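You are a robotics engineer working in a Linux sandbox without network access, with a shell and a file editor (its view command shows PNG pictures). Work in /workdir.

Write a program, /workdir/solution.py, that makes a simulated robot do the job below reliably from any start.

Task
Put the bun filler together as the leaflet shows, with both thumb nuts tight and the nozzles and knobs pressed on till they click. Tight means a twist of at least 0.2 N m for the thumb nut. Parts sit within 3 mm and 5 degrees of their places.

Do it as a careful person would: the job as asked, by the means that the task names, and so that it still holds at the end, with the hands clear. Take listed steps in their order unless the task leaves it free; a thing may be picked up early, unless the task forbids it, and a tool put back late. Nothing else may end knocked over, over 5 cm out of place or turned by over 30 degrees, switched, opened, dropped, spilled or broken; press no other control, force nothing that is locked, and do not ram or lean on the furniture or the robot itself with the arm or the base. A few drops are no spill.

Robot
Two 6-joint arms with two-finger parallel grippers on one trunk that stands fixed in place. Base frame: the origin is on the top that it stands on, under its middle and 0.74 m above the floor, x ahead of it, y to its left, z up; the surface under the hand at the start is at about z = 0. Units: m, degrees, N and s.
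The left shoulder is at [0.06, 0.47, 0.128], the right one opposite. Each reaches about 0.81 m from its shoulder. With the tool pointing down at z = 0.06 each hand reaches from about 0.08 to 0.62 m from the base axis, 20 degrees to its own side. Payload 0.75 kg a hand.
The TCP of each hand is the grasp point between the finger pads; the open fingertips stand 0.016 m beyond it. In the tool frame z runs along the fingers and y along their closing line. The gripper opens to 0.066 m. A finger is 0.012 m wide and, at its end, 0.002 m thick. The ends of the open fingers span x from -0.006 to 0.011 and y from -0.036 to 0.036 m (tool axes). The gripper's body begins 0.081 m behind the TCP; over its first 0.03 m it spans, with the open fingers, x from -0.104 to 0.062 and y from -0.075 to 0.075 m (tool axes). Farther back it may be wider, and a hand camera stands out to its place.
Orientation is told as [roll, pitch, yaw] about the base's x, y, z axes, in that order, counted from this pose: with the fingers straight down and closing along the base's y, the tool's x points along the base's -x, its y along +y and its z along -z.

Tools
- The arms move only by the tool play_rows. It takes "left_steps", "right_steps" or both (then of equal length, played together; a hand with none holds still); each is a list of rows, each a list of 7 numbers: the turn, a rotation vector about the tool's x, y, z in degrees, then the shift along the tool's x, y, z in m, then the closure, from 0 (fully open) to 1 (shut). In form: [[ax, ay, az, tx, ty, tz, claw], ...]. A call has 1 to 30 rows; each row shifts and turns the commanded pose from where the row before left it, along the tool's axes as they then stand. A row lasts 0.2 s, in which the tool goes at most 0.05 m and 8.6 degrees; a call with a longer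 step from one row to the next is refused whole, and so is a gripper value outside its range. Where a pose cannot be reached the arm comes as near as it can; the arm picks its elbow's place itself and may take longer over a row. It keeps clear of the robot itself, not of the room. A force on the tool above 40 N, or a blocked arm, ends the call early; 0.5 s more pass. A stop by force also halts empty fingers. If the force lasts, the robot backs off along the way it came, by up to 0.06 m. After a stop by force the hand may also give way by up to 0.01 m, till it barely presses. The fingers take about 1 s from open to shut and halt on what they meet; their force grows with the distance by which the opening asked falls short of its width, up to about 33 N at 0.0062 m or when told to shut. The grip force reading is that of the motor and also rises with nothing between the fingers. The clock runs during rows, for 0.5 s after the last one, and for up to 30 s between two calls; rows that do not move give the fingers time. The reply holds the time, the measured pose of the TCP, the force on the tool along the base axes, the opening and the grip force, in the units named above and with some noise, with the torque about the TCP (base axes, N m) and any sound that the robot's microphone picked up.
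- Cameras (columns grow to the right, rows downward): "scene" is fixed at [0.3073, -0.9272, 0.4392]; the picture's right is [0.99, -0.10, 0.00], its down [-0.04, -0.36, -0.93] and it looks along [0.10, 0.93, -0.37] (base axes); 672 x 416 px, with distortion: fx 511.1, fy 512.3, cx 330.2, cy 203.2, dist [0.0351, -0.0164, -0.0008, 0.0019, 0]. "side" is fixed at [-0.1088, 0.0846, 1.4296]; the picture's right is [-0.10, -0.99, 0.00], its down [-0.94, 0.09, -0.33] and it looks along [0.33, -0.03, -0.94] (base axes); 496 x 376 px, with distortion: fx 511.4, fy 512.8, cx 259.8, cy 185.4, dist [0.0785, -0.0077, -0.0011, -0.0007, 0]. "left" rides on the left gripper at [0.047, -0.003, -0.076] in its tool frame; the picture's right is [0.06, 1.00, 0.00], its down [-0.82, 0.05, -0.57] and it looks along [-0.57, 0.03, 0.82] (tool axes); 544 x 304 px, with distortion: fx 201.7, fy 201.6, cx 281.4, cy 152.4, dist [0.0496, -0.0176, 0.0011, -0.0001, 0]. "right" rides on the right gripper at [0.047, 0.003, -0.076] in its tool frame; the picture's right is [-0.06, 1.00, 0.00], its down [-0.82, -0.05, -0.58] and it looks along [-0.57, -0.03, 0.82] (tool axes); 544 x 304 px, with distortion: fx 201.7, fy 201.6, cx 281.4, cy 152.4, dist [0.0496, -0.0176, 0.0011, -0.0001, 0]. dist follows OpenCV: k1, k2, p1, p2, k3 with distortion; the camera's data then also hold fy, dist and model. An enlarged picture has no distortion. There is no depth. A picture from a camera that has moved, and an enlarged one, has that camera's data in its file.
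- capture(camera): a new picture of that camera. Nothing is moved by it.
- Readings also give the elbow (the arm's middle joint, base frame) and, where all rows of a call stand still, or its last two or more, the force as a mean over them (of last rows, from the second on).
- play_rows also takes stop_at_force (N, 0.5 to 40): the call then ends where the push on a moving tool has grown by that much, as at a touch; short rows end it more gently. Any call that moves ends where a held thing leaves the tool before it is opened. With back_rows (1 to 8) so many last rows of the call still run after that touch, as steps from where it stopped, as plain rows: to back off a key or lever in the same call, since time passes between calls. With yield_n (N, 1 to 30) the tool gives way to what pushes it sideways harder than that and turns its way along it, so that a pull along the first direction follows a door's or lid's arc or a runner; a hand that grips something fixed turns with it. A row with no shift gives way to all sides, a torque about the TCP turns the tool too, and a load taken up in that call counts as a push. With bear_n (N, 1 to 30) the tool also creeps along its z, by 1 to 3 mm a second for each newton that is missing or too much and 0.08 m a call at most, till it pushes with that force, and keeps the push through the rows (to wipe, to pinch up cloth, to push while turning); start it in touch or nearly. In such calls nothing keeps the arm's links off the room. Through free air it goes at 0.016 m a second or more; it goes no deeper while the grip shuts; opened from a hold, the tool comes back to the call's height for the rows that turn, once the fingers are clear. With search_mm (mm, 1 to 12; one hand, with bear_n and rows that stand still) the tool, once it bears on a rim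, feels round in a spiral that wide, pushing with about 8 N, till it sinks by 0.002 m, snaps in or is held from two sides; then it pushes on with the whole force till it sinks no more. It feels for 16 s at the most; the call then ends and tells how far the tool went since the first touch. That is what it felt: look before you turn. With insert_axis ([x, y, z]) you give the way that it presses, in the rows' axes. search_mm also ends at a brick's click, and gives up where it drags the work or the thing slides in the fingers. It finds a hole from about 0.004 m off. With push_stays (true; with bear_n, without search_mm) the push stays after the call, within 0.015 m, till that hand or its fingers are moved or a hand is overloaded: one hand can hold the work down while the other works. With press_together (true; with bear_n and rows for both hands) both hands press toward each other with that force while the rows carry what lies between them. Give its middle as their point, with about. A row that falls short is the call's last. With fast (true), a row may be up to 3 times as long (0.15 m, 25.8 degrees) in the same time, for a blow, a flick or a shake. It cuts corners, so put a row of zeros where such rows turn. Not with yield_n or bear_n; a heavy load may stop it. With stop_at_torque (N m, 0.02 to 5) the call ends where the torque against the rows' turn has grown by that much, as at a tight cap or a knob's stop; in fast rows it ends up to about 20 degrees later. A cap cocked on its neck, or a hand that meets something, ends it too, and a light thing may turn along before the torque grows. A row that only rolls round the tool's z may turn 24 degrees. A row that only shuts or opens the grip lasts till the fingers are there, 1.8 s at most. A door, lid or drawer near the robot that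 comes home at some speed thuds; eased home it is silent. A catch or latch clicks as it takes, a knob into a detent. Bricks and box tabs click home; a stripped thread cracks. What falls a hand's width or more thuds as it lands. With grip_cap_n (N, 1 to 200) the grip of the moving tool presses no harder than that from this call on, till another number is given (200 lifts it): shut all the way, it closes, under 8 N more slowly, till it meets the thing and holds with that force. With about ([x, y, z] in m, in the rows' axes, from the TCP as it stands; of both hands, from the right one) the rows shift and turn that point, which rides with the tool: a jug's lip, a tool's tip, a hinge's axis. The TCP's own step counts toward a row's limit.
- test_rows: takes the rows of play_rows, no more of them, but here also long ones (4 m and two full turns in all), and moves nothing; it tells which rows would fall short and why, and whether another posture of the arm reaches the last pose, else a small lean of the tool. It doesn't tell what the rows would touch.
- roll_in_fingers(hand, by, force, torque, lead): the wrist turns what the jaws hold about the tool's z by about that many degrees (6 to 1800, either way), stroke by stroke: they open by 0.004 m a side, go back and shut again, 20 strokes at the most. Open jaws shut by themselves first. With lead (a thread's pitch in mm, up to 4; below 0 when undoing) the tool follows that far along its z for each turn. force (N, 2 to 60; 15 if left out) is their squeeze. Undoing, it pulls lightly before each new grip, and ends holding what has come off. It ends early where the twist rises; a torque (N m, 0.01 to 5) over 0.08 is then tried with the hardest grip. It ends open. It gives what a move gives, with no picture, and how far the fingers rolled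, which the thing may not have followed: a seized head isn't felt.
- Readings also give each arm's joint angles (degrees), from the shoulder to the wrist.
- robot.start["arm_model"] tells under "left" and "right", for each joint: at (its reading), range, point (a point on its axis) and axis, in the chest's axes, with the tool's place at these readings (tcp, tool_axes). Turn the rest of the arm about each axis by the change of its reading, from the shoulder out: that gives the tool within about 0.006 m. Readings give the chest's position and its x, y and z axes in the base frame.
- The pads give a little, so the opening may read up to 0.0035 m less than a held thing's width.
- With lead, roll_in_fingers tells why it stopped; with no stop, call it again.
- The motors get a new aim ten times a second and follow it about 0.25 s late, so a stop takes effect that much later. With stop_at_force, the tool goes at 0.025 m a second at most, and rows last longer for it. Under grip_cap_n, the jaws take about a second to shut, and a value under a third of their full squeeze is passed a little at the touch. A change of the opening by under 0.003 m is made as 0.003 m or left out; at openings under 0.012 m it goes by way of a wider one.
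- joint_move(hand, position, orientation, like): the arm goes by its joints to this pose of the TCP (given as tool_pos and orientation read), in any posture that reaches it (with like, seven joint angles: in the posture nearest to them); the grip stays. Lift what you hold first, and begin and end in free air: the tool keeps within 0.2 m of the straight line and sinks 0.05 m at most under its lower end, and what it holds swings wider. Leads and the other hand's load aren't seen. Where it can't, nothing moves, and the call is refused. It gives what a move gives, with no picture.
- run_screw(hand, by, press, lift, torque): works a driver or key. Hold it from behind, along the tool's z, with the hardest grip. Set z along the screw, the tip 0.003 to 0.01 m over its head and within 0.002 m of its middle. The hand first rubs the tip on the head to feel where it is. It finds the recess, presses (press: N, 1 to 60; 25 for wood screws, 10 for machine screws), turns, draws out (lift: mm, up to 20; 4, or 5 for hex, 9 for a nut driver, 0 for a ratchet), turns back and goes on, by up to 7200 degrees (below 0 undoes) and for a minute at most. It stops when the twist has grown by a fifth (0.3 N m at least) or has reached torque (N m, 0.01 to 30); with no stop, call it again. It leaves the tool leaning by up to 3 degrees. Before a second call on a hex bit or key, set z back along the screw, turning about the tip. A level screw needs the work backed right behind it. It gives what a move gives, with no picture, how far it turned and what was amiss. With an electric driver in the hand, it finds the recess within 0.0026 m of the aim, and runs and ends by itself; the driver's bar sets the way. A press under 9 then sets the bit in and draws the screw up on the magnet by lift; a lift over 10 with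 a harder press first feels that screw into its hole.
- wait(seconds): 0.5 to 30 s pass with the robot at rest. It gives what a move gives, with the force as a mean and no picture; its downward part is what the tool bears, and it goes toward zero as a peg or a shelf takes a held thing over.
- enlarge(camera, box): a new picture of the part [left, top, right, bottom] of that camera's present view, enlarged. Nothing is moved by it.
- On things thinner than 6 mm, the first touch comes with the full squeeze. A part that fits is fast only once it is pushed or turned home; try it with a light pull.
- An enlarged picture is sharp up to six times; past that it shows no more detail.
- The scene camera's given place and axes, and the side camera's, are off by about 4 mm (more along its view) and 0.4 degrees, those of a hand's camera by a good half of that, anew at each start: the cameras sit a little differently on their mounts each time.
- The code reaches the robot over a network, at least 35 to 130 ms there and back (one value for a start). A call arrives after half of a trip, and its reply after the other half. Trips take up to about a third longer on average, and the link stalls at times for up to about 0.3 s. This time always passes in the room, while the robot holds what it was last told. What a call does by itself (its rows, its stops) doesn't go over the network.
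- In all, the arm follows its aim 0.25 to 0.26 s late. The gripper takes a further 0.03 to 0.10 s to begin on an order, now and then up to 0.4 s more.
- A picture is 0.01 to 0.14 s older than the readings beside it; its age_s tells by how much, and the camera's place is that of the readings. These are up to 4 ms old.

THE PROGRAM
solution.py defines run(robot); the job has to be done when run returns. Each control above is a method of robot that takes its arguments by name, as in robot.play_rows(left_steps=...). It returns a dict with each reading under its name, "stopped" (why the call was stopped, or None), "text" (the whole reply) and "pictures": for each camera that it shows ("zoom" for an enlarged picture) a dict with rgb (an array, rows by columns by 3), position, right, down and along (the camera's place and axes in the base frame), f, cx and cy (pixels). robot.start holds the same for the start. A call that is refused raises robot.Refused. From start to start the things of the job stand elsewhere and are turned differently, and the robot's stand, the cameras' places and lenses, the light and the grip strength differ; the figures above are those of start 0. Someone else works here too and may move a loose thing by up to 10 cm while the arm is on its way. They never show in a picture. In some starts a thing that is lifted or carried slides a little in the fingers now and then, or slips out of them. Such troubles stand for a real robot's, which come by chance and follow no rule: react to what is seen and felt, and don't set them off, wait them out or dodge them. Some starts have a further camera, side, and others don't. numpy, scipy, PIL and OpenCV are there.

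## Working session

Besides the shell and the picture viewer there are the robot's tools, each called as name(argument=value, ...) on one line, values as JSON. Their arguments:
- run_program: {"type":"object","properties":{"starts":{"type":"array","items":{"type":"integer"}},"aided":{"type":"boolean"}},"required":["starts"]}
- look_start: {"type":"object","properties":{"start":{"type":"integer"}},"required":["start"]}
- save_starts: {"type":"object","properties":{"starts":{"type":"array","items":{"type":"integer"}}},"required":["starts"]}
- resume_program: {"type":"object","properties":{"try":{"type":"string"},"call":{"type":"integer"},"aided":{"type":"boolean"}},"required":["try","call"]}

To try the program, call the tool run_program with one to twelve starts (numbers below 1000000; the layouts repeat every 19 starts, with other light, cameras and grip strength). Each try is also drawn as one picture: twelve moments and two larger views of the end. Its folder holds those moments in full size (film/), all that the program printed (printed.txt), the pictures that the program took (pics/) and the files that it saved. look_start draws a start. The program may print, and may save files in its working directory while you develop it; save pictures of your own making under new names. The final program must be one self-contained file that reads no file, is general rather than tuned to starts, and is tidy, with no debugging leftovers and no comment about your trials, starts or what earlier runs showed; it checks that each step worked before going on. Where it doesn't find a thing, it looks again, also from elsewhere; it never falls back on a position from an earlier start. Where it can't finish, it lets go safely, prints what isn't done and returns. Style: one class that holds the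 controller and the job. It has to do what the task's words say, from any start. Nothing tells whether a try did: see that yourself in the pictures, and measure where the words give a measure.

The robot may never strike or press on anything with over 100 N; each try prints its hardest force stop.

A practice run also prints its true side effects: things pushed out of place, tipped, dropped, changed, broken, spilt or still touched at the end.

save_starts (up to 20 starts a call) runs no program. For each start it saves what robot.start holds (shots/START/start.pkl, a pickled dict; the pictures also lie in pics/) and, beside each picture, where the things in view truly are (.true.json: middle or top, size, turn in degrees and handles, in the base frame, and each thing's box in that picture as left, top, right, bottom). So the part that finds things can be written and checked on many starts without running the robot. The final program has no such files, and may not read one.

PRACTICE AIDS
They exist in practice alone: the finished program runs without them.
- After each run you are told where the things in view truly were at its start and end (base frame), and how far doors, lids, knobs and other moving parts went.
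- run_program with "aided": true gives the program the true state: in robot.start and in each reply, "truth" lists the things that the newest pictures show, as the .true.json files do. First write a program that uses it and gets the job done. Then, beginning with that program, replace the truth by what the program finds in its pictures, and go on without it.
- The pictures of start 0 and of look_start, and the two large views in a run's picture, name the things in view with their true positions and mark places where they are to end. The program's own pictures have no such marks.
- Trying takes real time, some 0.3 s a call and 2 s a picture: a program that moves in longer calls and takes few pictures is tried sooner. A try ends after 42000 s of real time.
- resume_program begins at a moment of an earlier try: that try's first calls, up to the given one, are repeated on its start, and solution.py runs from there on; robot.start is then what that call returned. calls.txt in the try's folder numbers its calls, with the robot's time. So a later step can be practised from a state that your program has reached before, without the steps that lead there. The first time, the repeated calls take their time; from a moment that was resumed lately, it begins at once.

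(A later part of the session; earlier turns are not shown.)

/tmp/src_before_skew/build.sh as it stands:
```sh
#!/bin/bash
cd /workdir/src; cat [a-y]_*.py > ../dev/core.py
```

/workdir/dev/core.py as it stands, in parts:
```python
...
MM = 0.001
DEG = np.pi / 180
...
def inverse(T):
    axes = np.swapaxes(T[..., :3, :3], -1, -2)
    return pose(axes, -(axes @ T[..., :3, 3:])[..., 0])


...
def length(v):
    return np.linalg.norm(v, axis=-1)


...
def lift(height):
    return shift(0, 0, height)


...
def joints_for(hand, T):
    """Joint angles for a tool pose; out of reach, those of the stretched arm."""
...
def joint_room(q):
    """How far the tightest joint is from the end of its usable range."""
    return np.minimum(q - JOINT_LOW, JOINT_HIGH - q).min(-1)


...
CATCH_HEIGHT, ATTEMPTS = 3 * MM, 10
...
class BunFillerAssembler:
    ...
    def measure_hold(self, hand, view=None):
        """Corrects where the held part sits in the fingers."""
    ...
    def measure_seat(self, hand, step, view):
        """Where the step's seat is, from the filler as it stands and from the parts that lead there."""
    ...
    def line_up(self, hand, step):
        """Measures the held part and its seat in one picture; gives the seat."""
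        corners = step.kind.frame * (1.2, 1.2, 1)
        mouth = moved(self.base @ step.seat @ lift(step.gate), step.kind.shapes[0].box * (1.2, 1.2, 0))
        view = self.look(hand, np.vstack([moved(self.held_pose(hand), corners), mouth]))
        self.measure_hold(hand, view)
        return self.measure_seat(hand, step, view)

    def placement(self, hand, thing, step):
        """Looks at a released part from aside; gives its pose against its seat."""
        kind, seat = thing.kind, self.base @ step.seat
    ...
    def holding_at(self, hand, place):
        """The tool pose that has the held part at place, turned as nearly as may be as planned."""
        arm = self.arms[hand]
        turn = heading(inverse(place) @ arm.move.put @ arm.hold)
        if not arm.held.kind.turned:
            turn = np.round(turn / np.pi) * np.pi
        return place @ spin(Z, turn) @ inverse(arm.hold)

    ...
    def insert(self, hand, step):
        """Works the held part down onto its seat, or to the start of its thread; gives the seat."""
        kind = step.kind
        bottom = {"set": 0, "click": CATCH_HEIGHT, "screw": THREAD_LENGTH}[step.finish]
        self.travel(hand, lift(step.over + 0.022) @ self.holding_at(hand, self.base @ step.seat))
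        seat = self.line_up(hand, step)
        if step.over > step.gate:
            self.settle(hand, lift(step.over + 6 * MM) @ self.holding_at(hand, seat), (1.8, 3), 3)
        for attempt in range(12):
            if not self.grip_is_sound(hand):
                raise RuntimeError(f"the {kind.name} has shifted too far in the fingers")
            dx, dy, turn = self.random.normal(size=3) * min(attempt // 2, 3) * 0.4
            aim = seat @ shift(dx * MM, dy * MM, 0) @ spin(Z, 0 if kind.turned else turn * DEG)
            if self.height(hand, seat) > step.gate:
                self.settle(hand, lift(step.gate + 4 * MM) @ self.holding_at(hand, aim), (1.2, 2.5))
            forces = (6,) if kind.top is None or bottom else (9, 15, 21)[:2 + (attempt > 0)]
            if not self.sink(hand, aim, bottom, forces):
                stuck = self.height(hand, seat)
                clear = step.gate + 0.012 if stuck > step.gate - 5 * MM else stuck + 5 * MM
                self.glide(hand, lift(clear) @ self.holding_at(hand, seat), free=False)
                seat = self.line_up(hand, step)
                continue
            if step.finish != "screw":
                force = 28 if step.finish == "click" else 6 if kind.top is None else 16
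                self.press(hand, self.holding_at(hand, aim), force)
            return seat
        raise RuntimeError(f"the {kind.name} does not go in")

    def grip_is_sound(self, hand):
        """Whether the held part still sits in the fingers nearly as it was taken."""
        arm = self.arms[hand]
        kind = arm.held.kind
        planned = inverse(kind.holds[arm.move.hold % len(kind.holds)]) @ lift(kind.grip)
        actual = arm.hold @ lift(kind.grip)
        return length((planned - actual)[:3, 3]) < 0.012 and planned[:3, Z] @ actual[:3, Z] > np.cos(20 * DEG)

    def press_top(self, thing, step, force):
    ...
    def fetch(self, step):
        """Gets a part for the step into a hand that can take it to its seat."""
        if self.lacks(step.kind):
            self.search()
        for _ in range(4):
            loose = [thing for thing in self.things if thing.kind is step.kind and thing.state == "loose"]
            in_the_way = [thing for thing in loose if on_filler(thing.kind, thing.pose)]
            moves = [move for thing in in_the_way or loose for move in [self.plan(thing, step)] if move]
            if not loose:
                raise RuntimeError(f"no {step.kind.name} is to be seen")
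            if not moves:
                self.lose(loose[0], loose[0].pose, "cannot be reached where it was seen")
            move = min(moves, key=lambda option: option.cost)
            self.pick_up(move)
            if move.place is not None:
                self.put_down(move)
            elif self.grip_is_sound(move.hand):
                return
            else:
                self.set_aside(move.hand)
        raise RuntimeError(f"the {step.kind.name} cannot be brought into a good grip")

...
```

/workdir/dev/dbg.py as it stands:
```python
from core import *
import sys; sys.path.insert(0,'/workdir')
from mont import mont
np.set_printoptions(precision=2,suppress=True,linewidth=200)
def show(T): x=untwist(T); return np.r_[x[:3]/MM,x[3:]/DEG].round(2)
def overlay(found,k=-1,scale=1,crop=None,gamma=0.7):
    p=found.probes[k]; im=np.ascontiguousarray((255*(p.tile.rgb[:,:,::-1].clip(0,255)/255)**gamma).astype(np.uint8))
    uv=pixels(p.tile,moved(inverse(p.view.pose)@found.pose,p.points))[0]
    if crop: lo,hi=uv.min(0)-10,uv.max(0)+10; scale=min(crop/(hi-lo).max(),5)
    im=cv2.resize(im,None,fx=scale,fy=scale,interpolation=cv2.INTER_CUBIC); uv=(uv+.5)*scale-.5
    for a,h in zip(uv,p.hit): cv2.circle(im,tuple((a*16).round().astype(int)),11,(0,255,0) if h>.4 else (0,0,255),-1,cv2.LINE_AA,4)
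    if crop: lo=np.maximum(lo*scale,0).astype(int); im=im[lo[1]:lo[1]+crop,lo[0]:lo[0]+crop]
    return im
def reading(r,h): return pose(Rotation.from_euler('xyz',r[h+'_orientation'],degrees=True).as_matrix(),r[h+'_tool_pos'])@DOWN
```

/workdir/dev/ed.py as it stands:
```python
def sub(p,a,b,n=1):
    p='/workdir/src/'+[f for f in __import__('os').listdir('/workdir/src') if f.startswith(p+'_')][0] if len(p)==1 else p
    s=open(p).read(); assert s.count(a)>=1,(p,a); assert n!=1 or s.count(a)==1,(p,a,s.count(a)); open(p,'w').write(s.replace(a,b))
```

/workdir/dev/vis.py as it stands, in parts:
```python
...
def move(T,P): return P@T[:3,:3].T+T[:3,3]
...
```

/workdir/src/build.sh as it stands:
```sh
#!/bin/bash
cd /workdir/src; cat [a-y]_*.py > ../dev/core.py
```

```bash
cd /workdir && cat src/b_parts.py; cat src/e_looking.py
```

```text
# ---------------------------------------------------------------- the gripper (tool frame, mm)

FULL_OPENING = 0.066
GRIP = shift(3.3 * MM, 0, 12 * MM)
FINGER = hull([(8.4, y, 15.9) for y in (0, 1.5)] + [(-1.4, y, 15.6) for y in (0, 1.5)]
              + [(29, 6, -46), (29, 23, -48), (24, 7, -59), (24, 26, -59), (-28, 6, -50), (-28, 24, -50)]
              + [(x, y, -72) for x in (-26, 20) for y in (8, 26)])
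OPEN_FINGERTIPS = [wires(*[[(x, side * (33 + y), z) for x, y, z in line] for side in (1, -1) for line in (
    ((8.4, 0, 15.9), (-1.4, 0, 15.6)), ((-1.4, 0, 15.6), (-8.97, 1.9, -8)), ((8.4, 2.18, 15.9), (13.89, 10, -8)))])]
GRIPPER_BODY = np.vstack([hull([(x, side * y, z) for x, y, z in half for side in (1, -1)]).skin for half in (
    [(way * x, y, z) for x, y, z in ((18, 75, -75), (20, 75, -100), (32, 35, -100)) for way in (1, -1)],
    [(x, 10, z) for x in (32, 63) for z in (-68, -95)],
    [(x, 23, z) for x, z in ((-32, -101), (-93, -89), (-106, -112), (-62, -135), (-32, -130))],
    [(x, 32, z) for x in (-32, 32) for z in (-100, -215)])])
STANDS = ([lathe([(115, 0), (115, 25), (75, 25), (75, 190), (0, 190)], (60, y, 0), 9) for y in (470, -470)]
          + [lathe([(48, 0), (48, 160), (60, 160), (60, 240), (75, 240), (75, 330), (0, 330)], step=9)])


def finger_poses(opening):
    return [shift(0, side * opening / 2, 0) @ np.diag([1, side, 1, 1]) for side in (1, -1)]


def hand_points(opening):
    return np.vstack([moved(T, FINGER.skin) for T in finger_poses(opening)] + [GRIPPER_BODY])


# ---------------------------------------------------------------- the filler (mm)

DECK = 36
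INLETS = [(34, 17.5), (88, 17.5)]
OUTLETS = [(34, -38.5), (88, -38.5)]
STUDS = [(-24, 17.5), (146, 17.5)]
HOPPER = (-111.4, 5.4)
BASE = ([slab((328, 123.1, 32), (0.2, 0, 4), step=4, rounding=1.5)]
        + [lathe([(13.2, 0), (13.2, 7.2), (11.25, 7.2), (11.25, 0)], (*at, DECK)) for at in INLETS + OUTLETS]
        + [lathe([(11.45, 0), (11.45, 7.2), (3.6, 7.2), (3.6, 31), (2.9, 32), (0, 32)], (*at, DECK)) for at in STUDS]
        + [lathe([(20, 0), (20, 8), (49.7, 40), (49.7, 115.2), (47.4, 115.2), (47.4, 42), (0, 8)],
                 (*HOPPER, DECK), step=3)])
BASE_FEATURES = np.array([(x, y, DECK) for x in (-40, 165) for y in (-62, 62)]) * MM

TABLE = (0.03, -0.56), (0.72, 0.58)
BASE_PLACES, LEAFLET_PLACES = ((0.26, -0.22), (0.54, 0.26)), ((0.42, -0.3), (0.7, 0.3))
ELBOW_ROOM, CLUTTER_HEIGHT = 0.12, 0.11
SKEWS = np.array([0, 1, -1, 2, -2])
LEAFLET_LEAN = spin(Y, -60 * DEG)
LEAFLET_BOARD = [slab((300, 420, 3), (150, 0, -3), step=6)]
LEAFLET_ROOM = [hull([(x, y, z) for x, z in ((0, 0), (150, 262), (188, 0)) for y in (-212, 212)], 4)]


def kind(name, colour, shape, grip, width, rests=(0, 90, 180), turned=True, scope=1, top=None):
    """A kind of part.

    It is gripped grip mm above its foot, where it is width mm wide.  It can rest on a table with its
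    axis leaning by so many degrees, the likeliest first.  A scope over 1 asks for a less enlarged picture.  A part
    that may sit tight has a top: the opening and the height at which fingertips can press on it.  Where room is
    short it is taken askew: a round part aslant, which the pads put right, a long one off its middle.
    """
    slants = lift(grip * MM) @ spin(X, SKEWS * 8 * DEG) @ lift(-grip * MM)
    leans = spin(Y, np.array(rests) * DEG)
    middle = shape.box.mean(0)
    stances = pose(place=-moved(leans, middle[None])[:, 0] * (1, 1, 0)) @ leans
    return Record(name=name, colour=colour, shapes=[shape], skin=shape.skin, grip=grip * MM, width=width * MM,
                  turned=turned, height=2 * middle[Z], frame=middle + (shape.box - middle) * scope,
                  top=top and np.array(top) * MM, skews=slants if turned else shift(SKEWS * 17 * MM, 0, 0),
                  stances=lift(-moved(stances, shape.skin)[..., Z].min(1)) @ stances,
                  holds=lift(grip * MM) @ spin(Y, -np.arange(-175, 181, 5) * DEG) @ DOWN @ inverse(GRIP))


VALVE = lathe([(0, 0), (9.4, 0), (9.9, 0.5), (9.9, 8), (5.9, 8), (5.9, 21), (4.9, 22), (0, 22)], step=1)
KINDS = {k.name: k for k in (
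    kind("inlet valve", "red", VALVE, 16, 11.8, (0, 107, 180), top=(0, 22)),
    kind("outlet valve", "blue", VALVE, 16, 11.8, (0, 107, 180), top=(0, 22)),
    kind("barrel", "grey", lathe([(14.4, 0), (23, 0), (23, 7), (18.5, 7), (18.5, 69), (17.5, 70), (14.4, 70),
                                  (14.4, 0)]), 52, 37, (0, 94.2, 180)),
    kind("clamp plate", "green", slab((200, 56, 9), holes=[(-85, 5), (-27, 19.5), (27, 19.5), (85, 5)]),
         6.5, 56, (0,), turned=False),
    kind("thumb nut", "yellow", lathe([(4.25, 0), (10, 0), (10, 8.3), (13.6, 8.3), (13.6, 20.7), (12.5, 22),
                                       (4.25, 22), (4.25, 0)], step=1), 16, 27.6, scope=3),
    kind("piston", "grey", lathe([(0, 0), (13.9, 0), (13.9, 12.5), (7, 12.5), (7, 63.5), (4, 63.5), (4, 87),
                                  (3, 88), (0, 88)]), 55, 14, (0, 97.6), top=(0, 88)),
    kind("rod guide", "yellow", lathe([(7.5, 0), (13.7, 0), (13.7, 6), (18.4, 6), (18.4, 16), (7.5, 16),
                                       (7.5, 0)]), 12, 36.8, top=(23, 16)),
    kind("push bar", "black", slab((100, 26, 14), holes=[(-27, 5), (27, 5)]), 8, 26, (0,), turned=False),
    kind("knob", "red", lathe([(0, 11), (4, 11), (4, 0), (10.4, 0), (10.4, 14.7), (7, 18), (0, 18)], step=1),
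         9.5, 20.8, top=(0, 18)),
    kind("nozzle", "grey", lathe([(0, 24), (14.3, 24), (14.3, 0), (17.9, 0), (17.9, 27), (5.9, 35), (3.4, 35),
                                  (2.9, 68), (0, 68)]), 46, 6.5, (90, 0, 110.3), top=(14, 34)),
    kind("lid", "grey", lathe([(0, 0), (47, 0), (47, 7.5), (52, 7.5), (52, 11), (10.5, 11), (11.9, 33.6),
                               (10, 36), (0, 36)], step=2.5), 23, 22.6, (0,), top=(0, 36)),
)}


def steps(name, places, height, gate, over=0, finish="set", mate=None):
    """Steps of the leaflet, in mm above the table: the part's foot ends at height, has a narrow
    fit to find at gate and has to be brought in above over.  The mate is the part that it meets."""
    return [Record(kind=KINDS[name], seat=shift(x * MM, y * MM, height * MM), finish=finish, mate=mate,
                   gate=(gate - height) * MM, over=(max(over, gate) - height) * MM) for x, y in places]


MIDDLE = [tuple(np.mean(INLETS, 0))]
STEPS = (steps("inlet valve", INLETS, DECK, 44) + steps("outlet valve", OUTLETS, DECK, 44)
         + steps("barrel", INLETS, DECK, 44, 58)
         + steps("clamp plate", MIDDLE, 43, 106, mate="barrel")
         + steps("thumb nut", STUDS, 52, 68, finish="screw")
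         + steps("piston", INLETS, 64, 106, mate="barrel")
         + steps("rod guide", INLETS, 100, 127.5, 152, mate="piston")
         + steps("push bar", MIDDLE, 127.5, 152, mate="piston")
         + steps("knob", INLETS, 142.5, 152, finish="click", mate="piston")
         + steps("nozzle", OUTLETS, DECK, 44, 58, finish="click")
         + steps("lid", [HOPPER], 143.5, 151))
THREAD_PITCH, THREAD_LENGTH, LAST_TURNS, TIGHT = 1.25 * MM, 8 * MM, 2.8 * MM, 0.25
NUT_OPENING = KINDS["thumb nut"].width + 7 * MM
CATCH_HEIGHT, ATTEMPTS = 3 * MM, 10

    # ------------------------------------------------------------ looking

    def enlarge(self, camera, box):
        return self.robot.enlarge(camera=camera, box=[int(round(edge)) for edge in box])["pictures"]["zoom"]

    def look(self, camera, focus=None, wide=True):
        """A view with a tile of the whole picture and one that just holds the focus points."""
        lens = self.robot.start["pictures"][camera]
        size = np.array(lens["rgb"].shape[1::-1])
        boxes = [(0, 0, *size)] if wide else []
        if focus is not None:
            seen = moved(inverse(self.camera(camera)), focus)
            uv = seen[:, :2] / np.maximum(seen[:, 2:], 0.02) * lens["f"] + (lens["cx"], lens["cy"])
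            half = np.clip((uv.max(0) - uv.min(0)) / 2 + 14, (60, 40), size / 2)
            middle = np.clip((uv.max(0) + uv.min(0)) / 2, half, size - half)
            boxes.append((*(middle - half), *(middle + half)))
        tiles = [tile_of(self.enlarge(camera, box), white_of(lens)) for box in boxes]
        fingers = [([FINGER], self.tool(hand) @ T) for hand in HANDS for T in finger_poses(self.opening(hand))]
        return Record(camera=camera, pose=self.camera(camera), tiles=tiles, bodies=fingers)

    def camera(self, camera):
        if camera in HANDS:
            return self.tool(camera) @ self.arms[camera].mount
        return camera_pose(self.robot.start["pictures"][camera])

    def viewpoints(self, hand, point, distance, tilts=(-20, 0, 15, 30), margin=0.035):
        """Clear postures from which the hand's camera sees the point, just past the fingertips."""
        tilt, turn = (a.ravel() * DEG for a in np.meshgrid(tilts, np.arange(0, 360, 15)))
        sight = self.arms[hand].mount[:3, 3] + distance * np.array([-0.27, 0, 0.96])
        q = joints_for(hand, shift(*point) @ spin(Z, turn) @ spin(Y, -tilt) @ DOWN @ shift(*-sight))
        q = q[(joint_room(q) > 4 * DEG) & (self.misgiving(hand, q) < 3)]
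        q = q[self.clearance(hand, q, hand_points(FULL_OPENING)) > margin]
        return q[tool_at(hand, q)[:, Z, 3] > 0.125]

    # ------------------------------------------------------------ calibrating

    def measure_mount(self, hand):
        """Places the hand's camera by where it sees the open fingertips."""
        arm, tool = self.arms[hand], self.tool(hand)
        view = self.look(hand, moved(tool, OPEN_FINGERTIPS[0].edges(None)[0]))
        view.bodies = []
        found = seek(view, OPEN_FINGERTIPS, tool, doubt(4, 0.2))
        if found.quality > 0.7:
            arm.mount = inverse(found.pose) @ view.pose
        return found.quality > 0.7

    def find_standing(self, views, shapes, stance, corners, turns):
        """The place on the table that most of the views agree on for a big body, or None."""
        votes = []
        for view in views:
            fits = []
            for _, T in sweep(view, shapes, spin(Z, turns) @ stance, grid(*corners, 0.01), 4)[:4]:
                eye = doubt(5, 3 if view.camera in HANDS else 0.4, inverse(T) @ view.pose)
                fits.append(seek(view, shapes, T, eye + doubt((8, 8, 0.1), (0.05, 0.05, 3), inverse(stance))))
            found = max(fits, key=lambda f: f.quality * np.sqrt(f.extent))
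            votes.append((found.quality * np.sqrt(found.extent), found.pose @ inverse(stance), found.quality))

        def support(T):
            gaps = [untwist(inverse(T) @ other) for _, other, _ in votes]
            return sum(vote[0] for vote, gap in zip(votes, gaps) if length(gap[:2]) < 0.05 and abs(gap[5]) < 0.2)

        _, T, quality = max(votes, key=lambda vote: support(vote[1]))
        return on_table(T) if quality > 0.25 else None

    def measure_leaflet(self, view):
        """Corrects the leaflet's place by a calibrated view, if that shows enough of it."""
        spread = doubt((10, 20, 0.5), (0.2, 0.2, 1.5), inverse(LEAFLET_LEAN))
        found = seek(view, LEAFLET_BOARD, self.leaflet @ LEAFLET_LEAN, spread, [(BASE, self.base)])
        if found.quality > 0.7 and found.extent > 25:
            self.leaflet = on_table(found.pose @ inverse(LEAFLET_LEAN))

    def calibrate(self):
        """Finds each arm's joint offsets and camera mount, and the base, from views of the base."""
        spread = np.r_[np.tile(np.r_[np.array([1, 0.7, 0.7, 2.5, 2, 2.5]) * DEG, [0.5 * MM] * 3, [0.3 * DEG] * 3], 2),
                       12 * MM, 12 * MM, 3 * DEG]
        state, covariance, sightings = np.zeros(27), np.diag(spread ** 2), []
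        base, mounts = self.base, {hand: self.arms[hand].mount for hand in HANDS}

        def unpack(x, hand):
            own = x[..., 12 * HANDS.index(hand):][..., :12]
            return (own[..., :6], GRIP @ twist(own[..., 6:]) @ inverse(GRIP) @ mounts[hand],
                    base @ shift(x[..., 24], x[..., 25], 0) @ spin(Z, x[..., 26]))

        def misfit(hand, q, seen):
            offset, mount, where = unpack(np.vstack([state, state + 1e-6 * np.eye(27)]), hand)
            miss = untwist(inverse(tool_at(hand, q + offset) @ mount @ seen) @ where)
            return miss[0], (miss[1:] - miss[0]).T / 1e-6

        for hand in HANDS:
            visited = []
            for number in range(12):
                q = self.calibration_posture(hand, number, visited)
                if q is None:
                    continue
                visited.append(q)
                self.travel(hand, tool_at(hand, q))
                view = self.look(hand, moved(self.base, BASE_FEATURES))
                q = joints_for(hand, self.read_pose(hand))
                rates = misfit(hand, q, inverse(view.pose) @ self.base)[1]
                expected = rates @ covariance @ rates.T + doubt(2, 0.5)
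                found = seek(view, BASE, self.base, expected, [b for b in self.bodies() if b[0] is not BASE])
                if found.quality < 0.25 or found.extent < 300:
                    continue
                seen = inverse(view.pose) @ found.pose
                noise = 2 * np.linalg.inv(found.information + np.eye(6)) + doubt(0.4, 0.1, inverse(seen))
                sightings.append((hand, q, seen, np.linalg.inv(noise)))
                for _ in range(5):
                    information, pull = np.diag(spread ** -2), -state / spread ** 2
                    for *sighting, weight in sightings:
                        miss, rates = misfit(*sighting)
                        weight = weight / (1 + (miss @ weight @ miss / 15 if len(sightings) > 2 else 0))
                        information, pull = information + rates.T @ weight @ rates, pull - rates.T @ weight @ miss
                    covariance = np.linalg.inv(information)
                    state = state + covariance @ pull
                for name, arm in self.arms.items():
                    arm.offset, arm.mount, self.base = unpack(state, name)
                if sum(sighting[0] == hand for sighting in sightings) >= 9:
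                    break
            if sum(sighting[0] == hand for sighting in sightings) < 4:
                raise RuntimeError(f"the {hand} camera sees too little of the filler's base")

    def calibration_posture(self, hand, number, visited):
        """A posture that sees the base and is as unlike those visited as can be."""
        aims = moved(self.base, np.array([(0.06, 0, 0.04), (0, 0, 0.05)]))
        distances = ((0.32, 0.28), (0.26, 0.3), (0.17, 0.21, 0.25))[min(number // 2, 2)]
        q = np.vstack([self.viewpoints(hand, aim, distance) for aim in aims for distance in distances])
        if not len(q):
            return None
        weight = np.array([3, 2, 1.5, 1.5, 1.5, 0.6])
        travel = length((q - self.joints(hand)) * weight)
        novelty = np.min([length((q - other) * weight) for other in visited], 0) if visited else 0
        return q[np.argmax(novelty - 0.3 * travel)]

    def get_bearings(self):
        """Finds the base and the leaflet, from other places too if need be, and calibrates the arms."""
        for hand, arm in self.arms.items():
            arm.offset = np.zeros(6)
            self.set_opening(hand, FULL_OPENING)
            self.measure_mount(hand)
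        views = [self.look(hand) for hand in HANDS]
        for hand in HANDS:
            self.move_clear(hand, self.home(hand))
        middle = np.array([(x, y, z) for x in (0.2, 0.75) for y in (-0.35, 0.4) for z in (0, 0.2)])
        views += [self.look(camera, middle, wide=False) for camera in ("scene", "side")
                  if camera in self.robot.start["pictures"]]
        for hand in HANDS * 2:
            base = self.find_standing(views, BASE, np.eye(4), BASE_PLACES, np.arange(0, 360, 6) * DEG)
            leaflet = self.find_standing(views, LEAFLET_BOARD, LEAFLET_LEAN, LEAFLET_PLACES,
                                         np.arange(-30, 31, 3) * DEG)
            if base is not None and leaflet is not None:
                self.base, self.leaflet = base, leaflet
                self.calibrate()
                self.oriented = True
                return
            place = self.random.uniform((0.22, 0.05, 0.27), (0.3, 0.2, 0.31)) * (1, np.sign(SHOULDER[hand][Y]), 1)
            self.travel(hand, shift(*place) @ spin(Y, -10 * DEG) @ DOWN)
            views.append(self.look(hand))
        raise RuntimeError("the filler's base or the leaflet is not to be seen")
```

```bash
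cd /workdir && cat dev/ed.py && cat > /tmp/e.py <<'EOF'
from ed import *
sub('h','''    def grip_is_sound(self, hand):
        """Whether the held part still sits in the fingers nearly as it was taken."""
        arm = self.arms[hand]
        kind = arm.held.kind
        planned = inverse(kind.holds[arm.move.hold % len(kind.holds)]) @ lift(kind.grip)
        actual = arm.hold @ lift(kind.grip)
        return length((planned - actual)[:3, 3]) < 0.012 and planned[:3, Z] @ actual[:3, Z] > np.cos(20 * DEG)
''','''    def grip_is_sound(self, hand, step):
        """Whether the held part sits in the fingers nearly as it was taken, and the arm still gets it to its seat."""
        arm, kind = self.arms[hand], step.kind
        planned = inverse(kind.holds[arm.move.hold % len(kind.holds)]) @ lift(kind.grip)
        actual = arm.hold @ lift(kind.grip)
        tools = lift(np.array([0, step.over + 0.022])) @ self.holding_at(hand, self.base @ step.seat)
        return (length((planned - actual)[:3, 3]) < 0.012 and planned[:3, Z] @ actual[:3, Z] > np.cos(20 * DEG)
                and joint_room(joints_for(hand, tools)).min() > -5 * DEG)
''')
sub('h','''            if not self.grip_is_sound(hand):
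                raise RuntimeError(f"the {kind.name} has shifted too far in the fingers")
''','')
sub('h','''        self.measure_hold(hand, view)
        return self.measure_seat(hand, step, view)
''','''        self.measure_hold(hand, view)
        if not self.grip_is_sound(hand, step):
            raise RuntimeError(f"the {step.kind.name} has shifted too far in the fingers")
        return self.measure_seat(hand, step, view)
''')
sub('h','elif self.grip_is_sound(move.hand):','elif self.grip_is_sound(move.hand, step):')
sub('b','CATCH_HEIGHT, ATTEMPTS = 3 * MM, 10','CATCH_HEIGHT, ATTEMPTS = 3 * MM, 14')
EOF
PYTHONPATH=dev:$PYTHONPATH python /tmp/e.py && bash src/build.sh; grep -n "grip_is_sound" dev/*.py | head; cat dev/traced_solution.py; cat sm; cat src/c_vision.py src/f_searching.py
```

```text
def sub(p,a,b,n=1):
    p='/workdir/src/'+[f for f in __import__('os').listdir('/workdir/src') if f.startswith(p+'_')][0] if len(p)==1 else p
    s=open(p).read(); assert s.count(a)>=1,(p,a); assert n!=1 or s.count(a)==1,(p,a,s.count(a)); open(p,'w').write(s.replace(a,b))
dev/core.py:1452:        if not self.grip_is_sound(hand, step):
dev/core.py:1641:    def grip_is_sound(self, hand, step):
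dev/core.py:1733:            elif self.grip_is_sound(move.hand, step):
import sys; sys.path.insert(0,'/workdir/dev')
from harness import *
def run(robot): Traced(Tap(robot)).go()
#!/bin/bash
# sm RUN START : compact summary of a traced run
./lg $1 $2 | awk '
/STEP/{t=$2; sub(/\]/,"",t); printf "\n%s %s %s:", t, $4, $5}
/PLAN/{p=$0; sub(/.*\] /,"",p); sub(/ [0-9]+s$/,"",p)}
/ locate /{if(lp!=p){x=p; sub(/ cost/,"",x); sub(/ to seat/,"",x); printf " <%s>", x; lp=p}}
/SINK False/{printf " stuck%s", $7}
/ bear /{b++}
/PRESS/{printf " press(%s,%s)", $4, $5}
/settle False/{printf " ~"}
/STROKES/{printf " strokes%s%s",$4,$5}
/SCREWED/{printf " screwed(%s,%s)", $4, $5}
/STOP/{ if ($0 ~ /torque/) printf " T"; else {x=$0; sub(/.*\): /,"",x); printf " STOP[%s]", substr(x,1,40)}}
/heard/{x=$0; sub(/.*heard: /,"",x); sub(/'"'"'.*/,"",x); printf " *%s*", x}
/PLACED/{x=$0; sub(/.*PLACED [a-z ]*/,"",x); sub(/clicked (True|False)/,"",x); sub(/truth [a-z ]*/,"",x); printf " =%s", x}
/PRINT/{x=$0; sub(/.*PRINT /,"",x); printf " !!%s", x}
/MISSING/{printf " %s %s", $2, substr($0,index($0,"MISSING"))}
/ base /{print}
/DONE|FAILED|Error/{printf "\n%s", $0}
END{print ""}'


# ---------------------------------------------------------------- seeing
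#
# A view is a camera's pose, its tiles (enlarged pictures) and the bodies, as (shapes, pose),
# that may stand in its way.

HUES = {"red": (1, 0.25), "yellow": (44, 0.25), "green": (145, 0.1), "blue": (220, 0.25)}


def tile_of(picture, white):
    rgb = cv2.GaussianBlur((picture["rgb"] / white).astype(np.float32), (0, 0), 0.7)
    gain = 1 / (32 * (cv2.blur(rgb.mean(2), (25, 25))[..., None] + 30))
    gx, gy = (cv2.Scharr(rgb, cv2.CV_32F, *order) * gain for order in ((1, 0), (0, 1)))
    return Record(rgb=rgb, gx=gx, gy=gy, f=float(picture["f"]), size=np.array(rgb.shape[1::-1]),
                  centre=np.array([picture["cx"], picture["cy"]]) - 0.5,
                  noise=1.5 * float(np.median(np.abs(gx[::3, ::3]))), maps={})


def white_of(picture):
    """The colour cast of a camera that sees mostly grey things."""
    rgb = picture["rgb"].reshape(-1, 3)[::7] + 1.0
    rgb = rgb[rgb.sum(1) > np.median(rgb.sum(1))]
    return np.median(rgb / rgb.mean(1, keepdims=True), 0)


def camera_pose(picture):
    u, _, v = np.linalg.svd(np.c_[picture["right"], picture["down"], picture["along"]])
    return pose(u @ v, picture["position"])


def pixels(tile, points):
    """Where points, given in the camera's frame, fall in the tile, and whether they do."""
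    uv = points[..., :2] / np.maximum(points[..., 2:], 1e-3) * tile.f + tile.centre
    return uv, ((uv > 2) & (uv < tile.size - 3)).all(-1) & (points[..., Z] > 0.02)


def in_sight(eye, points, bodies):
    free = np.ones(len(points), bool)
    for shapes, T in bodies:
        back = inverse(T)
        local_eye, local = moved(back, eye[None])[0], moved(back, points)
        for shape in shapes:
            free[free] = ~shape.hides(local_eye, local[free])
    return free


def outline(view, shapes, T, bodies=()):
    """Points, tangents and weights, in the body's frame, of the edges that the view shows."""
    eye = (inverse(T) @ view.pose)[:3, 3]
    points, tangents, normals, weights = map(np.concatenate, zip(*(shape.edges(eye) for shape in shapes)))
    keep = weights > 0
    lifted = points[keep] + 0.15 * MM * normals[keep] + 0.3 * MM * unit(eye - points[keep])
    keep[keep] = in_sight(view.pose[:3, 3], moved(T, lifted), [*view.bodies, (shapes, T), *bodies])
    return points[keep], tangents[keep], weights[keep]


def edge_map(tile, slack):
    """For eight directions, how well an edge of that direction shows within slack pixels."""
    if slack not in tile.maps:
        xx, yy, xy = (cv2.GaussianBlur(a.sum(2), (0, 0), 0.8)
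                      for a in (tile.gx * tile.gx, tile.gy * tile.gy, tile.gx * tile.gy))
        c, s = xx - yy, 2 * xy
        power = np.hypot(c, s) + 1e-12
        strength = power / (power + 6 * np.median(power[::3, ::3]))
        disc = cv2.getStructuringElement(cv2.MORPH_ELLIPSE, (2 * slack + 1,) * 2)
        layers = []
        for angle in np.arange(8, dtype=np.float32) * np.float32(np.pi / 4):
            agreeing = strength * np.maximum((c * np.cos(angle) + s * np.sin(angle)) / power, 0) ** 2
            layers.append(cv2.GaussianBlur(cv2.dilate(agreeing, disc), (0, 0), 0.5 + slack / 2))
        tile.maps[slack] = np.array(layers) - 0.6 * np.roll(layers, 4, 0)
    return tile.maps[slack]


def match(view, tile, slack, poses, edges, most=120):
    """How well an outline agrees with the picture at each of many poses."""
    points, tangents, weights = (a[::len(a) // most + 1].astype(np.float32) for a in edges)
    relative = (inverse(view.pose) @ poses).astype(np.float32)
    points, tangents = moved(relative, points), tangents @ np.swapaxes(relative[:, :3, :3], 1, 2)
    uv, inside = pixels(tile, points)
    along = tangents[..., :2] * points[..., 2:] - points[..., :2] * tangents[..., 2:]
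    layer = np.round(np.arctan2(along[..., X], -along[..., Y]) * 8 / np.pi).astype(int) % 8
    uv = np.where(inside[..., None], uv + 0.5, 0).astype(int)
    scores = np.where(inside, edge_map(tile, slack)[layer, uv[..., Y], uv[..., X]], 0.1)
    return scores @ weights / (weights.sum() + 1e-9)


def probe(view, tile, T, edges, reach):
    """The picture's edges that cross each outline point's normal within reach pixels."""
    points, tangents, weights = edges
    relative = inverse(view.pose) @ T
    seen = moved(relative, points)
    uv, keep = pixels(tile, seen)
    along = pixels(tile, moved(relative, points + 1e-4 * tangents))[0] - uv
    keep &= length(along) * seen[:, Z] > 0.2e-4 * tile.f
    if not keep.any():
        return None
    uv, along = uv[keep], unit(along[keep])
    across = np.c_[-along[:, Y], along[:, X]]
    steps = np.arange(-reach - 1, reach + 2)
    rakes = [((uv + side * along)[:, None] + steps[:, None] * across[:, None]).astype(np.float32)
             for side in (-1.3, 0, 1.3)]
    gx, gy = (sum(cv2.remap(g, rake, None, cv2.INTER_LINEAR) for rake in rakes) / 5.2 for g in (tile.gx, tile.gy))
    slope, skew = (length(gx * d[:, X, None, None] + gy * d[:, Y, None, None]) for d in (across, along))
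    left, middle, right = slope[:, :-2], slope[:, 1:-1], slope[:, 2:]
    power = np.maximum(middle - 1.3 * skew[:, 1:-1] - 0.8 * tile.noise, 0) ** 2
    trust = ((middle > left) & (middle >= right)) * power / (power + (2 * tile.noise + 0.002) ** 2)
    trust *= 0.7 + 0.3 * middle / (middle.max(1, keepdims=True) + 1e-9)
    offset = steps[1:-1] + (0.5 * (right - left) / np.maximum(2 * middle - left - right, 1e-9)).clip(-1, 1)
    best = np.argsort(-trust, 1)[:, :4]
    return Record(view=view, tile=tile, points=points[keep], weights=weights[keep], across=across,
                  found=(uv * across).sum(1)[:, None] + np.take_along_axis(offset, best, 1),
                  trust=np.take_along_axis(trust, best, 1))


def fit(view, shapes, guess, spread, bodies=(), start=None, reaches=(8, 4, 3)):
    """Fits a body, expected at guess with covariance spread, to the view's edges.

    Returns its pose, the information that the picture gave, the share of its outline that was
    found (quality) and how much outline there was to look for (extent).
    """
    T, prior = guess if start is None else start, np.linalg.inv(spread)
    for reach in reaches:
        edges = outline(view, shapes, T, bodies)
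        probes = [p for tile in view.tiles for p in [probe(view, tile, T, edges, reach)] if p]
        if not probes:
            return Record(pose=guess, information=np.zeros((6, 6)), quality=0, extent=0, probes=[])
        for blur in np.geomspace(reach / 2, max(reach / 5, 0.7), 6):
            relative = inverse(view.pose) @ T
            information, pull = np.zeros((6, 6)), np.zeros(6)
            for p in probes:
                seen = moved(relative, p.points)
                miss = p.found - (pixels(p.tile, seen)[0] * p.across).sum(1)[:, None]
                share = p.trust * np.exp(-0.5 * (miss / blur) ** 2)
                p.hit, total = share.max(1), share.sum(1)
                weight = p.weights * total / (total + 0.25) / (2 * blur) ** 2
                depth = np.maximum(seen[:, 2:], 0.02)
                rate = np.c_[p.across, -(p.across * seen[:, :2] / depth).sum(1)] * p.tile.f / depth
                rate = rate @ relative[:3, :3]
                rate = np.c_[rate, np.cross(p.points, rate)]
                information += rate.T @ (rate * weight[:, None])
                pull += rate.T @ (weight * (share * miss).sum(1) / (total + 1e-12))
            T = T @ twist(np.linalg.solve(information + prior, pull - prior @ untwist(inverse(guess) @ T)))
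    extent = sum(p.weights.sum() for p in probes)
    return Record(pose=T, information=information, extent=extent, probes=probes,
                  quality=sum(p.weights @ p.hit for p in probes) / (extent + 4))


def seek(view, shapes, guess, spread, bodies=(), slacks=(5, 2)):
    """Like fit, for a body that may be many pixels from where it is expected."""
    random, root = np.random.default_rng(0), np.linalg.cholesky(spread)
    tile, starts = view.tiles[0], [guess]
    for number, slack in enumerate(slacks):
        kept = []
        for start in starts:
            edges = outline(view, shapes, start, bodies)
            trials = start @ twist(random.normal(size=(1500 // len(starts), 6)) @ root.T * 0.3 ** number)
            kept += list(trials[np.argsort(-match(view, tile, slack, trials, edges))[:4 // len(starts)]])
        starts = kept
    fits = [fit(view, shapes, guess, spread, bodies, start) for start in [guess] + starts]
    return max(fits, key=lambda found: found.quality)


def sweep(view, shapes, stances, spots, slack):
    """For each stance, the score and the pose of its best match on one of the spots."""
    found = []
    for stance in stances:
        edges = outline(Record(pose=view.pose, bodies=[]), shapes, pose(place=spots.mean(0)) @ stance)
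        trials = pose(place=spots) @ stance
        scores = match(view, view.tiles[0], slack, trials, edges, 70)
        found.append((scores.max(), trials[scores.argmax()]))
    return sorted(found, key=lambda option: -option[0])


def tint(tile, colour):
    """Where the tile shows that colour."""
    if colour not in tile.maps:
        hue, saturation, value = cv2.split(cv2.cvtColor(tile.rgb, cv2.COLOR_RGB2HSV))
        if colour in HUES:
            wanted, least = HUES[colour]
            shown = (np.abs((hue - wanted + 180) % 360 - 180) < 21) & (saturation > least) & (value > 12)
        elif colour == "black":
            shown = (saturation < 0.4) & (value < 0.8 * np.percentile(value, 70))
        else:
            shown = saturation < 0.2
        tile.maps[colour] = shown.astype(np.float32)
    return tile.maps[colour]


def sample(view, tile, image, points):
    """The image's values where it shows the points, and whether it does."""
    uv, inside = pixels(tile, moved(inverse(view.pose), points))
    uv = np.where(inside[:, None], uv + 0.5, 0).astype(int)
    return image[uv[:, Y], uv[:, X]] * inside, inside


def colour_share(view, kind, T, bodies=()):
    """How much of what can be seen of a part at T has its colour."""
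    eye, points = view.pose[:3, 3], moved(T, kind.skin)
    points = points[in_sight(eye, points + 0.5 * MM * unit(eye - points), [*view.bodies, (kind.shapes, T), *bodies])]
    shown, inside = sample(view, view.tiles[-1], tint(view.tiles[-1], kind.colour), points)
    return shown.sum() / max(inside.sum(), 1)


def middle_of(kind, T):
    return (T @ lift(kind.height / 2))[:3, 3]


def on_filler(kind, T):
    return moved(T, kind.skin)[:, Z].min() > 0.02


def guesses(view, kind, spots, bodies):
    """Poses, with their scores, at which a wide view may show a part of that kind resting on a spot."""
    tile, found = view.tiles[0], []
    busy = cv2.blur((length(np.dstack([tile.gx, tile.gy])) > 6 * tile.noise + 0.02).astype(np.float32), (15, 15))
    promise = np.minimum(busy / 0.1, cv2.blur(tint(tile, kind.colour), (7, 7)) / 0.4)
    for number, stance in enumerate(kind.stances):
        middles = spots + middle_of(kind, stance)
        likely = sample(view, tile, promise, middles)[0] >= 1
        likely[likely] = in_sight(view.pose[:3, 3], middles[likely], bodies)
        turns = np.arange(0, 180, 6) if not kind.turned else np.arange(0, 360, 15) if stance[Z, Z] ** 2 < 0.9 else [0]
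        patches = np.floor(spots[likely, :2] / 0.05) @ (1, 1000)
        for patch in np.unique(patches):
            score, T = sweep(view, kind.shapes, spin(Z, np.array(turns) * DEG) @ stance,
                             spots[likely][patches == patch], 1)[0]
            found.append(Record(kind=kind, pose=T, score=score, stance=number, middle=middle_of(kind, T)))
    return found


def variants(guess):
    """The poses that a guess stands for: a wide view does not tell which way a small fallen part points."""
    fallen = guess.kind.height < 0.03 and abs(guess.pose[Z, Z]) < 0.9
    turns = spin(Z, np.arange(0, 360, 24 if fallen else 360) * DEG)
    return pose(place=guess.middle) @ turns @ pose(place=-guess.middle) @ guess.pose


def table_doubt(kind, T, millimetres):
    """Covariance of a part that rests about so many mm from T; on the filler it may lean."""
    round_from_above = kind.turned and abs(T[Z, Z]) > 0.9
    level, lean = inverse(T) @ pose(place=middle_of(kind, T)), 3 if on_filler(kind, T) else 0.5
    return doubt((millimetres, millimetres, 1.5), (lean, lean, 0.05 if round_from_above else millimetres), level)


def at_rest(kind, T):
    """The resting pose nearest to T that has the part's grip in the same place."""
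    stance = kind.stances[np.abs(kind.stances[:, Z, Z] - T[Z, Z]).argmin()]
    if not kind.turned:
        stance = spin(Z, heading(T)) @ stance
    elif abs(stance[Z, Z]) < 0.9:
        stance = spin(Z, np.arctan2(T[Y, Z], T[X, Z])) @ stance
    return pose(stance[:3, :3], (T @ lift(kind.grip))[:3, 3]) @ lift(-kind.grip)

    # ------------------------------------------------------------ searching

    def lacks(self, kind):
        """Whether fewer parts of that kind are accounted for than the leaflet needs."""
        return sum(thing.kind is kind for thing in self.things) < sum(step.kind is kind for step in STEPS)

    def missing(self):
        return [kind for kind in KINDS.values() if self.lacks(kind)]

    def lose(self, thing, where, reason):
        self.things = [other for other in self.things if other is not thing]
        self.last_seen = where[:2, 3]
        raise RuntimeError(f"the {thing.kind.name} {reason}")

    def resting_spots(self, step):
        """Points on the table and on the filler's deck."""
        spots = grid(*TABLE, step)
        on_deck = BASE[0].distance(moved(inverse(self.base), spots + (0, 0, 0.02))) < 0
        spots[on_deck, Z] = DECK * MM
        return spots

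    def overlooked(self, hand, q, points):
        """How well, from 0 to 1, the hand's camera sees each point from this posture."""
        tool = tool_at(hand, q)
        camera = tool @ self.arms[hand].mount
        seen, rays = moved(inverse(camera), points), camera[:3, 3] - points
        good = np.clip((0.6 - length(rays)) / 0.22, 0, 1) * np.clip((unit(rays)[:, Z] - 0.5) / 0.25, 0, 1)
        good *= (np.abs(seen[:, :2]) < seen[:, 2:] * (1.15, 0.62)).all(1)
        fingers = [([FINGER], tool @ T) for T in finger_poses(FULL_OPENING)]
        good[good > 0] *= in_sight(camera[:3, 3], points[good > 0], fingers + self.bodies(self.things))
        return cv2.blur(good[None], (3, 1))[0] * good

    def search(self, looks=18):
        """Looks over the table, first where a part was last seen, until no part is missing."""
        cells = self.resting_spots(0.025) + (0, 0, 0.01)
        cells = cells[self.gaps(cells, self.things) > 5 * MM]
        middle, spread = (np.mean(TABLE, 0), 0.5) if self.last_seen is None else (self.last_seen, 0.11)
        wish = 0.01 + np.exp(-(length(cells[:, :2] - middle) / spread) ** 2)
        aims = grid((0.1, -0.39), (0.65, 0.45), 0.13) + (*self.random.uniform(-0.02, 0.02, 2), 0)
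        options = [(hand, q) for hand in HANDS for aim in aims
                   for q in self.viewpoints(hand, aim, 0.3, (-15, 5, 25))[::3]]
        sights = np.array([self.overlooked(hand, q, cells) for hand, q in options])
        for _ in range(looks):
            if not self.missing():
                break
            best = np.argmax(sights @ wish / [8 + np.abs(q - self.joints(hand)).max() for hand, q in options])
            hand, q = options[best]
            wish, sights[best] = wish * (1 - 0.85 * sights[best]), 0
            self.travel(hand, tool_at(hand, q))
            self.set_opening(hand, FULL_OPENING)
            view = self.look(hand)
            self.measure_leaflet(view)
            self.spot(view)
        self.last_seen = None
        corners = [moved(T, shape.box) for shapes, T in self.bodies() if shapes is not STANDS for shape in shapes]
        self.area = ConvexHull(np.vstack(corners)[:, :2] if self.area is None
                               else np.vstack([np.vstack(corners)[:, :2], self.area.points[self.area.vertices]]))

    def spot(self, view):
        """Takes a closer look at everything in a wide view that may be a missing part."""
        spots = self.resting_spots(0.004)
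        rays = view.pose[:3, 3] - spots
        spots = spots[(length(rays) < 0.58) & (unit(rays)[:, Z] > 0.5)]
        colours = {kind.colour for kind in self.missing()}
        options = [guess for kind in KINDS.values() if kind.colour in colours
                   for guess in guesses(view, kind, spots, view.bodies + self.bodies())
                   if guess.score > 0.3 and colour_share(view, kind, guess.pose) > 0.4]
        unlikely = 0.15 if self.last_seen is None else 0.04
        options.sort(key=lambda guess: unlikely * (guess.stance > 0) - guess.score)
        for guess in options[:]:
            if not self.missing() or guess.score < 0.42 + unlikely * (guess.stance > 0):
                break
            if any(guess is other for other in options) and self.may_stand(view, guess.kind, guess.pose):
                rivals = [other for other in options if length(other.middle - guess.middle) < 0.025]
                options = [other for other in options if length(other.middle - guess.middle) >= 0.025]
                self.identify(view.camera, {(other.kind.name, other.stance): other for other in rivals[::-1]}.values())

    def may_stand(self, view, kind, T):
        """Whether a part at T would be clear of all that is known, and mostly in sight."""
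        points = moved(T, kind.skin[::len(kind.skin) // 60 + 1])
        return (np.percentile(self.gaps(points), 15) > -3 * MM and self.gaps(middle_of(kind, T)[None])[0] > 3 * MM
                and in_sight(view.pose[:3, 3], points, view.bodies + self.bodies()).mean() > 0.65)

    def identify(self, camera, rivals):
        """Notes the part that an enlarged picture shows best, if it shows any of the rivals well."""
        rivals = sorted(rivals, key=lambda guess: -guess.score)[:6]
        view = self.look(camera, np.vstack([moved(guess.pose, guess.kind.frame) for guess in rivals]), False)
        fits = [(guess, self.examine(view, guess.kind, T, 4, self.bodies()))
                for guess in rivals for T in variants(guess)]
        guess, found = max(fits, key=lambda o: o[1].quality * o[1].extent ** 0.15 * (0.87 if o[0].stance else 1))
        unlikely = guess.stance > 0 or on_filler(guess.kind, found.pose)
        needed = 0.51 if unlikely else 0.41 if guess.kind.colour == "grey" else 0.46
        if found.quality > needed and self.lacks(guess.kind) and self.may_stand(view, guess.kind, found.pose):
            self.things.append(Record(kind=guess.kind, pose=at_rest(guess.kind, found.pose), state="loose"))

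    @staticmethod
    def examine(view, kind, T, millimetres, bodies):
        """Fits a resting part; the quality counts its colour as well as its outline."""
        found = seek(view, kind.shapes, T, table_doubt(kind, T, millimetres), bodies)
        found.quality *= min(colour_share(view, kind, found.pose, bodies) / 0.65, 1)
        return found
```

```bash
cd /workdir && wc -l dev/core.py && sed -n 120,260p dev/harness.py; ls runs/052_start192 | head -50
```

```text
1820 dev/core.py
            if isinstance(tr,dict): tr=tr['things']
            b=min(tr,key=lambda t:length(np.array(t['centre'])-T[:3,3]))
            return f"truth {b['name']} {((np.array(b['centre'])-T[:3,3])/MM).round()} tilt {b.get('tilt')}" if length(np.array(b['centre'])-T[:3,3])<.03 else ''
        except Exception as e: return repr(e)+str(s.robot.truth)[:200]
    def rolling_grasp(s,*a):
        t=time.process_time(); h,T,st=r=super().rolling_grasp(*a); s._home=T
        s.log('STROKES',h+'%.0f'%(2*st/DEG),'tilt%.0f,%.0f/e%.0f'%(T[2,0]/DEG,T[2,1]/DEG,joints_for(h,T)[2]/DEG),'%.0fs'%(time.process_time()-t)); return r
    def wrist_torque(s,hand):
        t=super().wrist_torque(hand); q=s.joints(hand)[5]
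        if s.opening(hand)<.031: s._w=t,q,(((s.tool(hand)-s._home)@lift(.012))[:3,3]/MM).round(1)
        else:
            s._k+=1
            if s._k%6==1 or t-s._w[0]>.1: s.log('   turn',s._k,s._w[2],'twist',float(t-s._w[0]),'windup',float((q-s._w[1])/DEG))
        return t
    def tighten(s,*a):
        s._k=0; ok=super().tighten(*a); s.log('SCREWED',ok,s._k); return ok
    def pick_up(s,m):
        s.log('PICK',m.thing.kind.name,m.hand,(m.thing.pose[:3,3]/MM).round(),'cost',float(m.cost),'slant',float(m.take[2,1]/DEG),'lean',float(np.arctan2(-m.take[2,0],-m.take[2,2])/DEG)); super().pick_up(m)
    def set_aside(s,h):
        super().set_aside(h); s.log('ASIDE',(s.arms[h].move.place[:3,3]/MM).round())
    def search(s,*a,**k):
        super().search(*a,**k); s.log('MISSING',[k.name for k in s.missing()])
    def carry_out(s,step):
        i=[x is step for x in STEPS].index(True); s.log('STEP',i,step.kind.name); s._seat=s.base@step.seat; super().carry_out(step); checkpoint(s,i)
    def go(s,first=None,last=len(STEPS)):
        s.trace()
        try:
            if first is None:
                if not s.persist(s.get_bearings): return
                s.log('base',show(s.base),'leaflet',None if s.leaflet is None else show(s.leaflet)); checkpoint(s,'bearings')
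            if first in (None,'search'):
                if not s.persist(s.search): return
                for t in s.things: s.log('  thing',t.kind.name,(middle_of(t.kind,t.pose)/MM).round(),t.pose[:3,2].round(2),s.truth(t.pose@lift(t.kind.height/2)))
                s.log('leaflet',show(s.leaflet)); checkpoint(s,'search'); first='room'
            if first=='room':
                s.persist(s.make_room); checkpoint(s,'room'); first=0
            for i in range(first,last):
                if not s.persist(s.carry_out,STEPS[i]): s.log('FAILED',i); print('FAILED',i); break
            else: s.log('DONE',last)
            s.persist(s.park)
        except Exception: s.log(traceback.format_exc()); print(traceback.format_exc())
        checkpoint(s,'end')
def again(robot,run,name,first,last=len(STEPS),cls=Traced):
    import glob
    restore(cls,Tap(robot),glob.glob(f'/workdir/runs/{run}*/ck_{name}.pkl')[0]).go(first,last)
SNAP=('locate','measure_hold','measure_seat','measure_filler','placement')
calls.txt
ck_0.pkl
ck_1.pkl
ck_10.pkl
ck_11.pkl
ck_12.pkl
ck_13.pkl
ck_14.pkl
ck_15.pkl
ck_16.pkl
ck_17.pkl
ck_18.pkl
ck_2.pkl
ck_3.pkl
ck_4.pkl
ck_5.pkl
ck_6.pkl
ck_7.pkl
ck_8.pkl
ck_9.pkl
ck_bearings.pkl
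ck_end.pkl
ck_pre14.pkl
ck_pre15.pkl
ck_pre16.pkl
ck_pre17.pkl
ck_pre7.pkl
ck_pre8.pkl
ck_room.pkl
ck_search.pkl
dbg
film
film.png
log.txt
pics
printed.txt
solution.py
texts.txt
```

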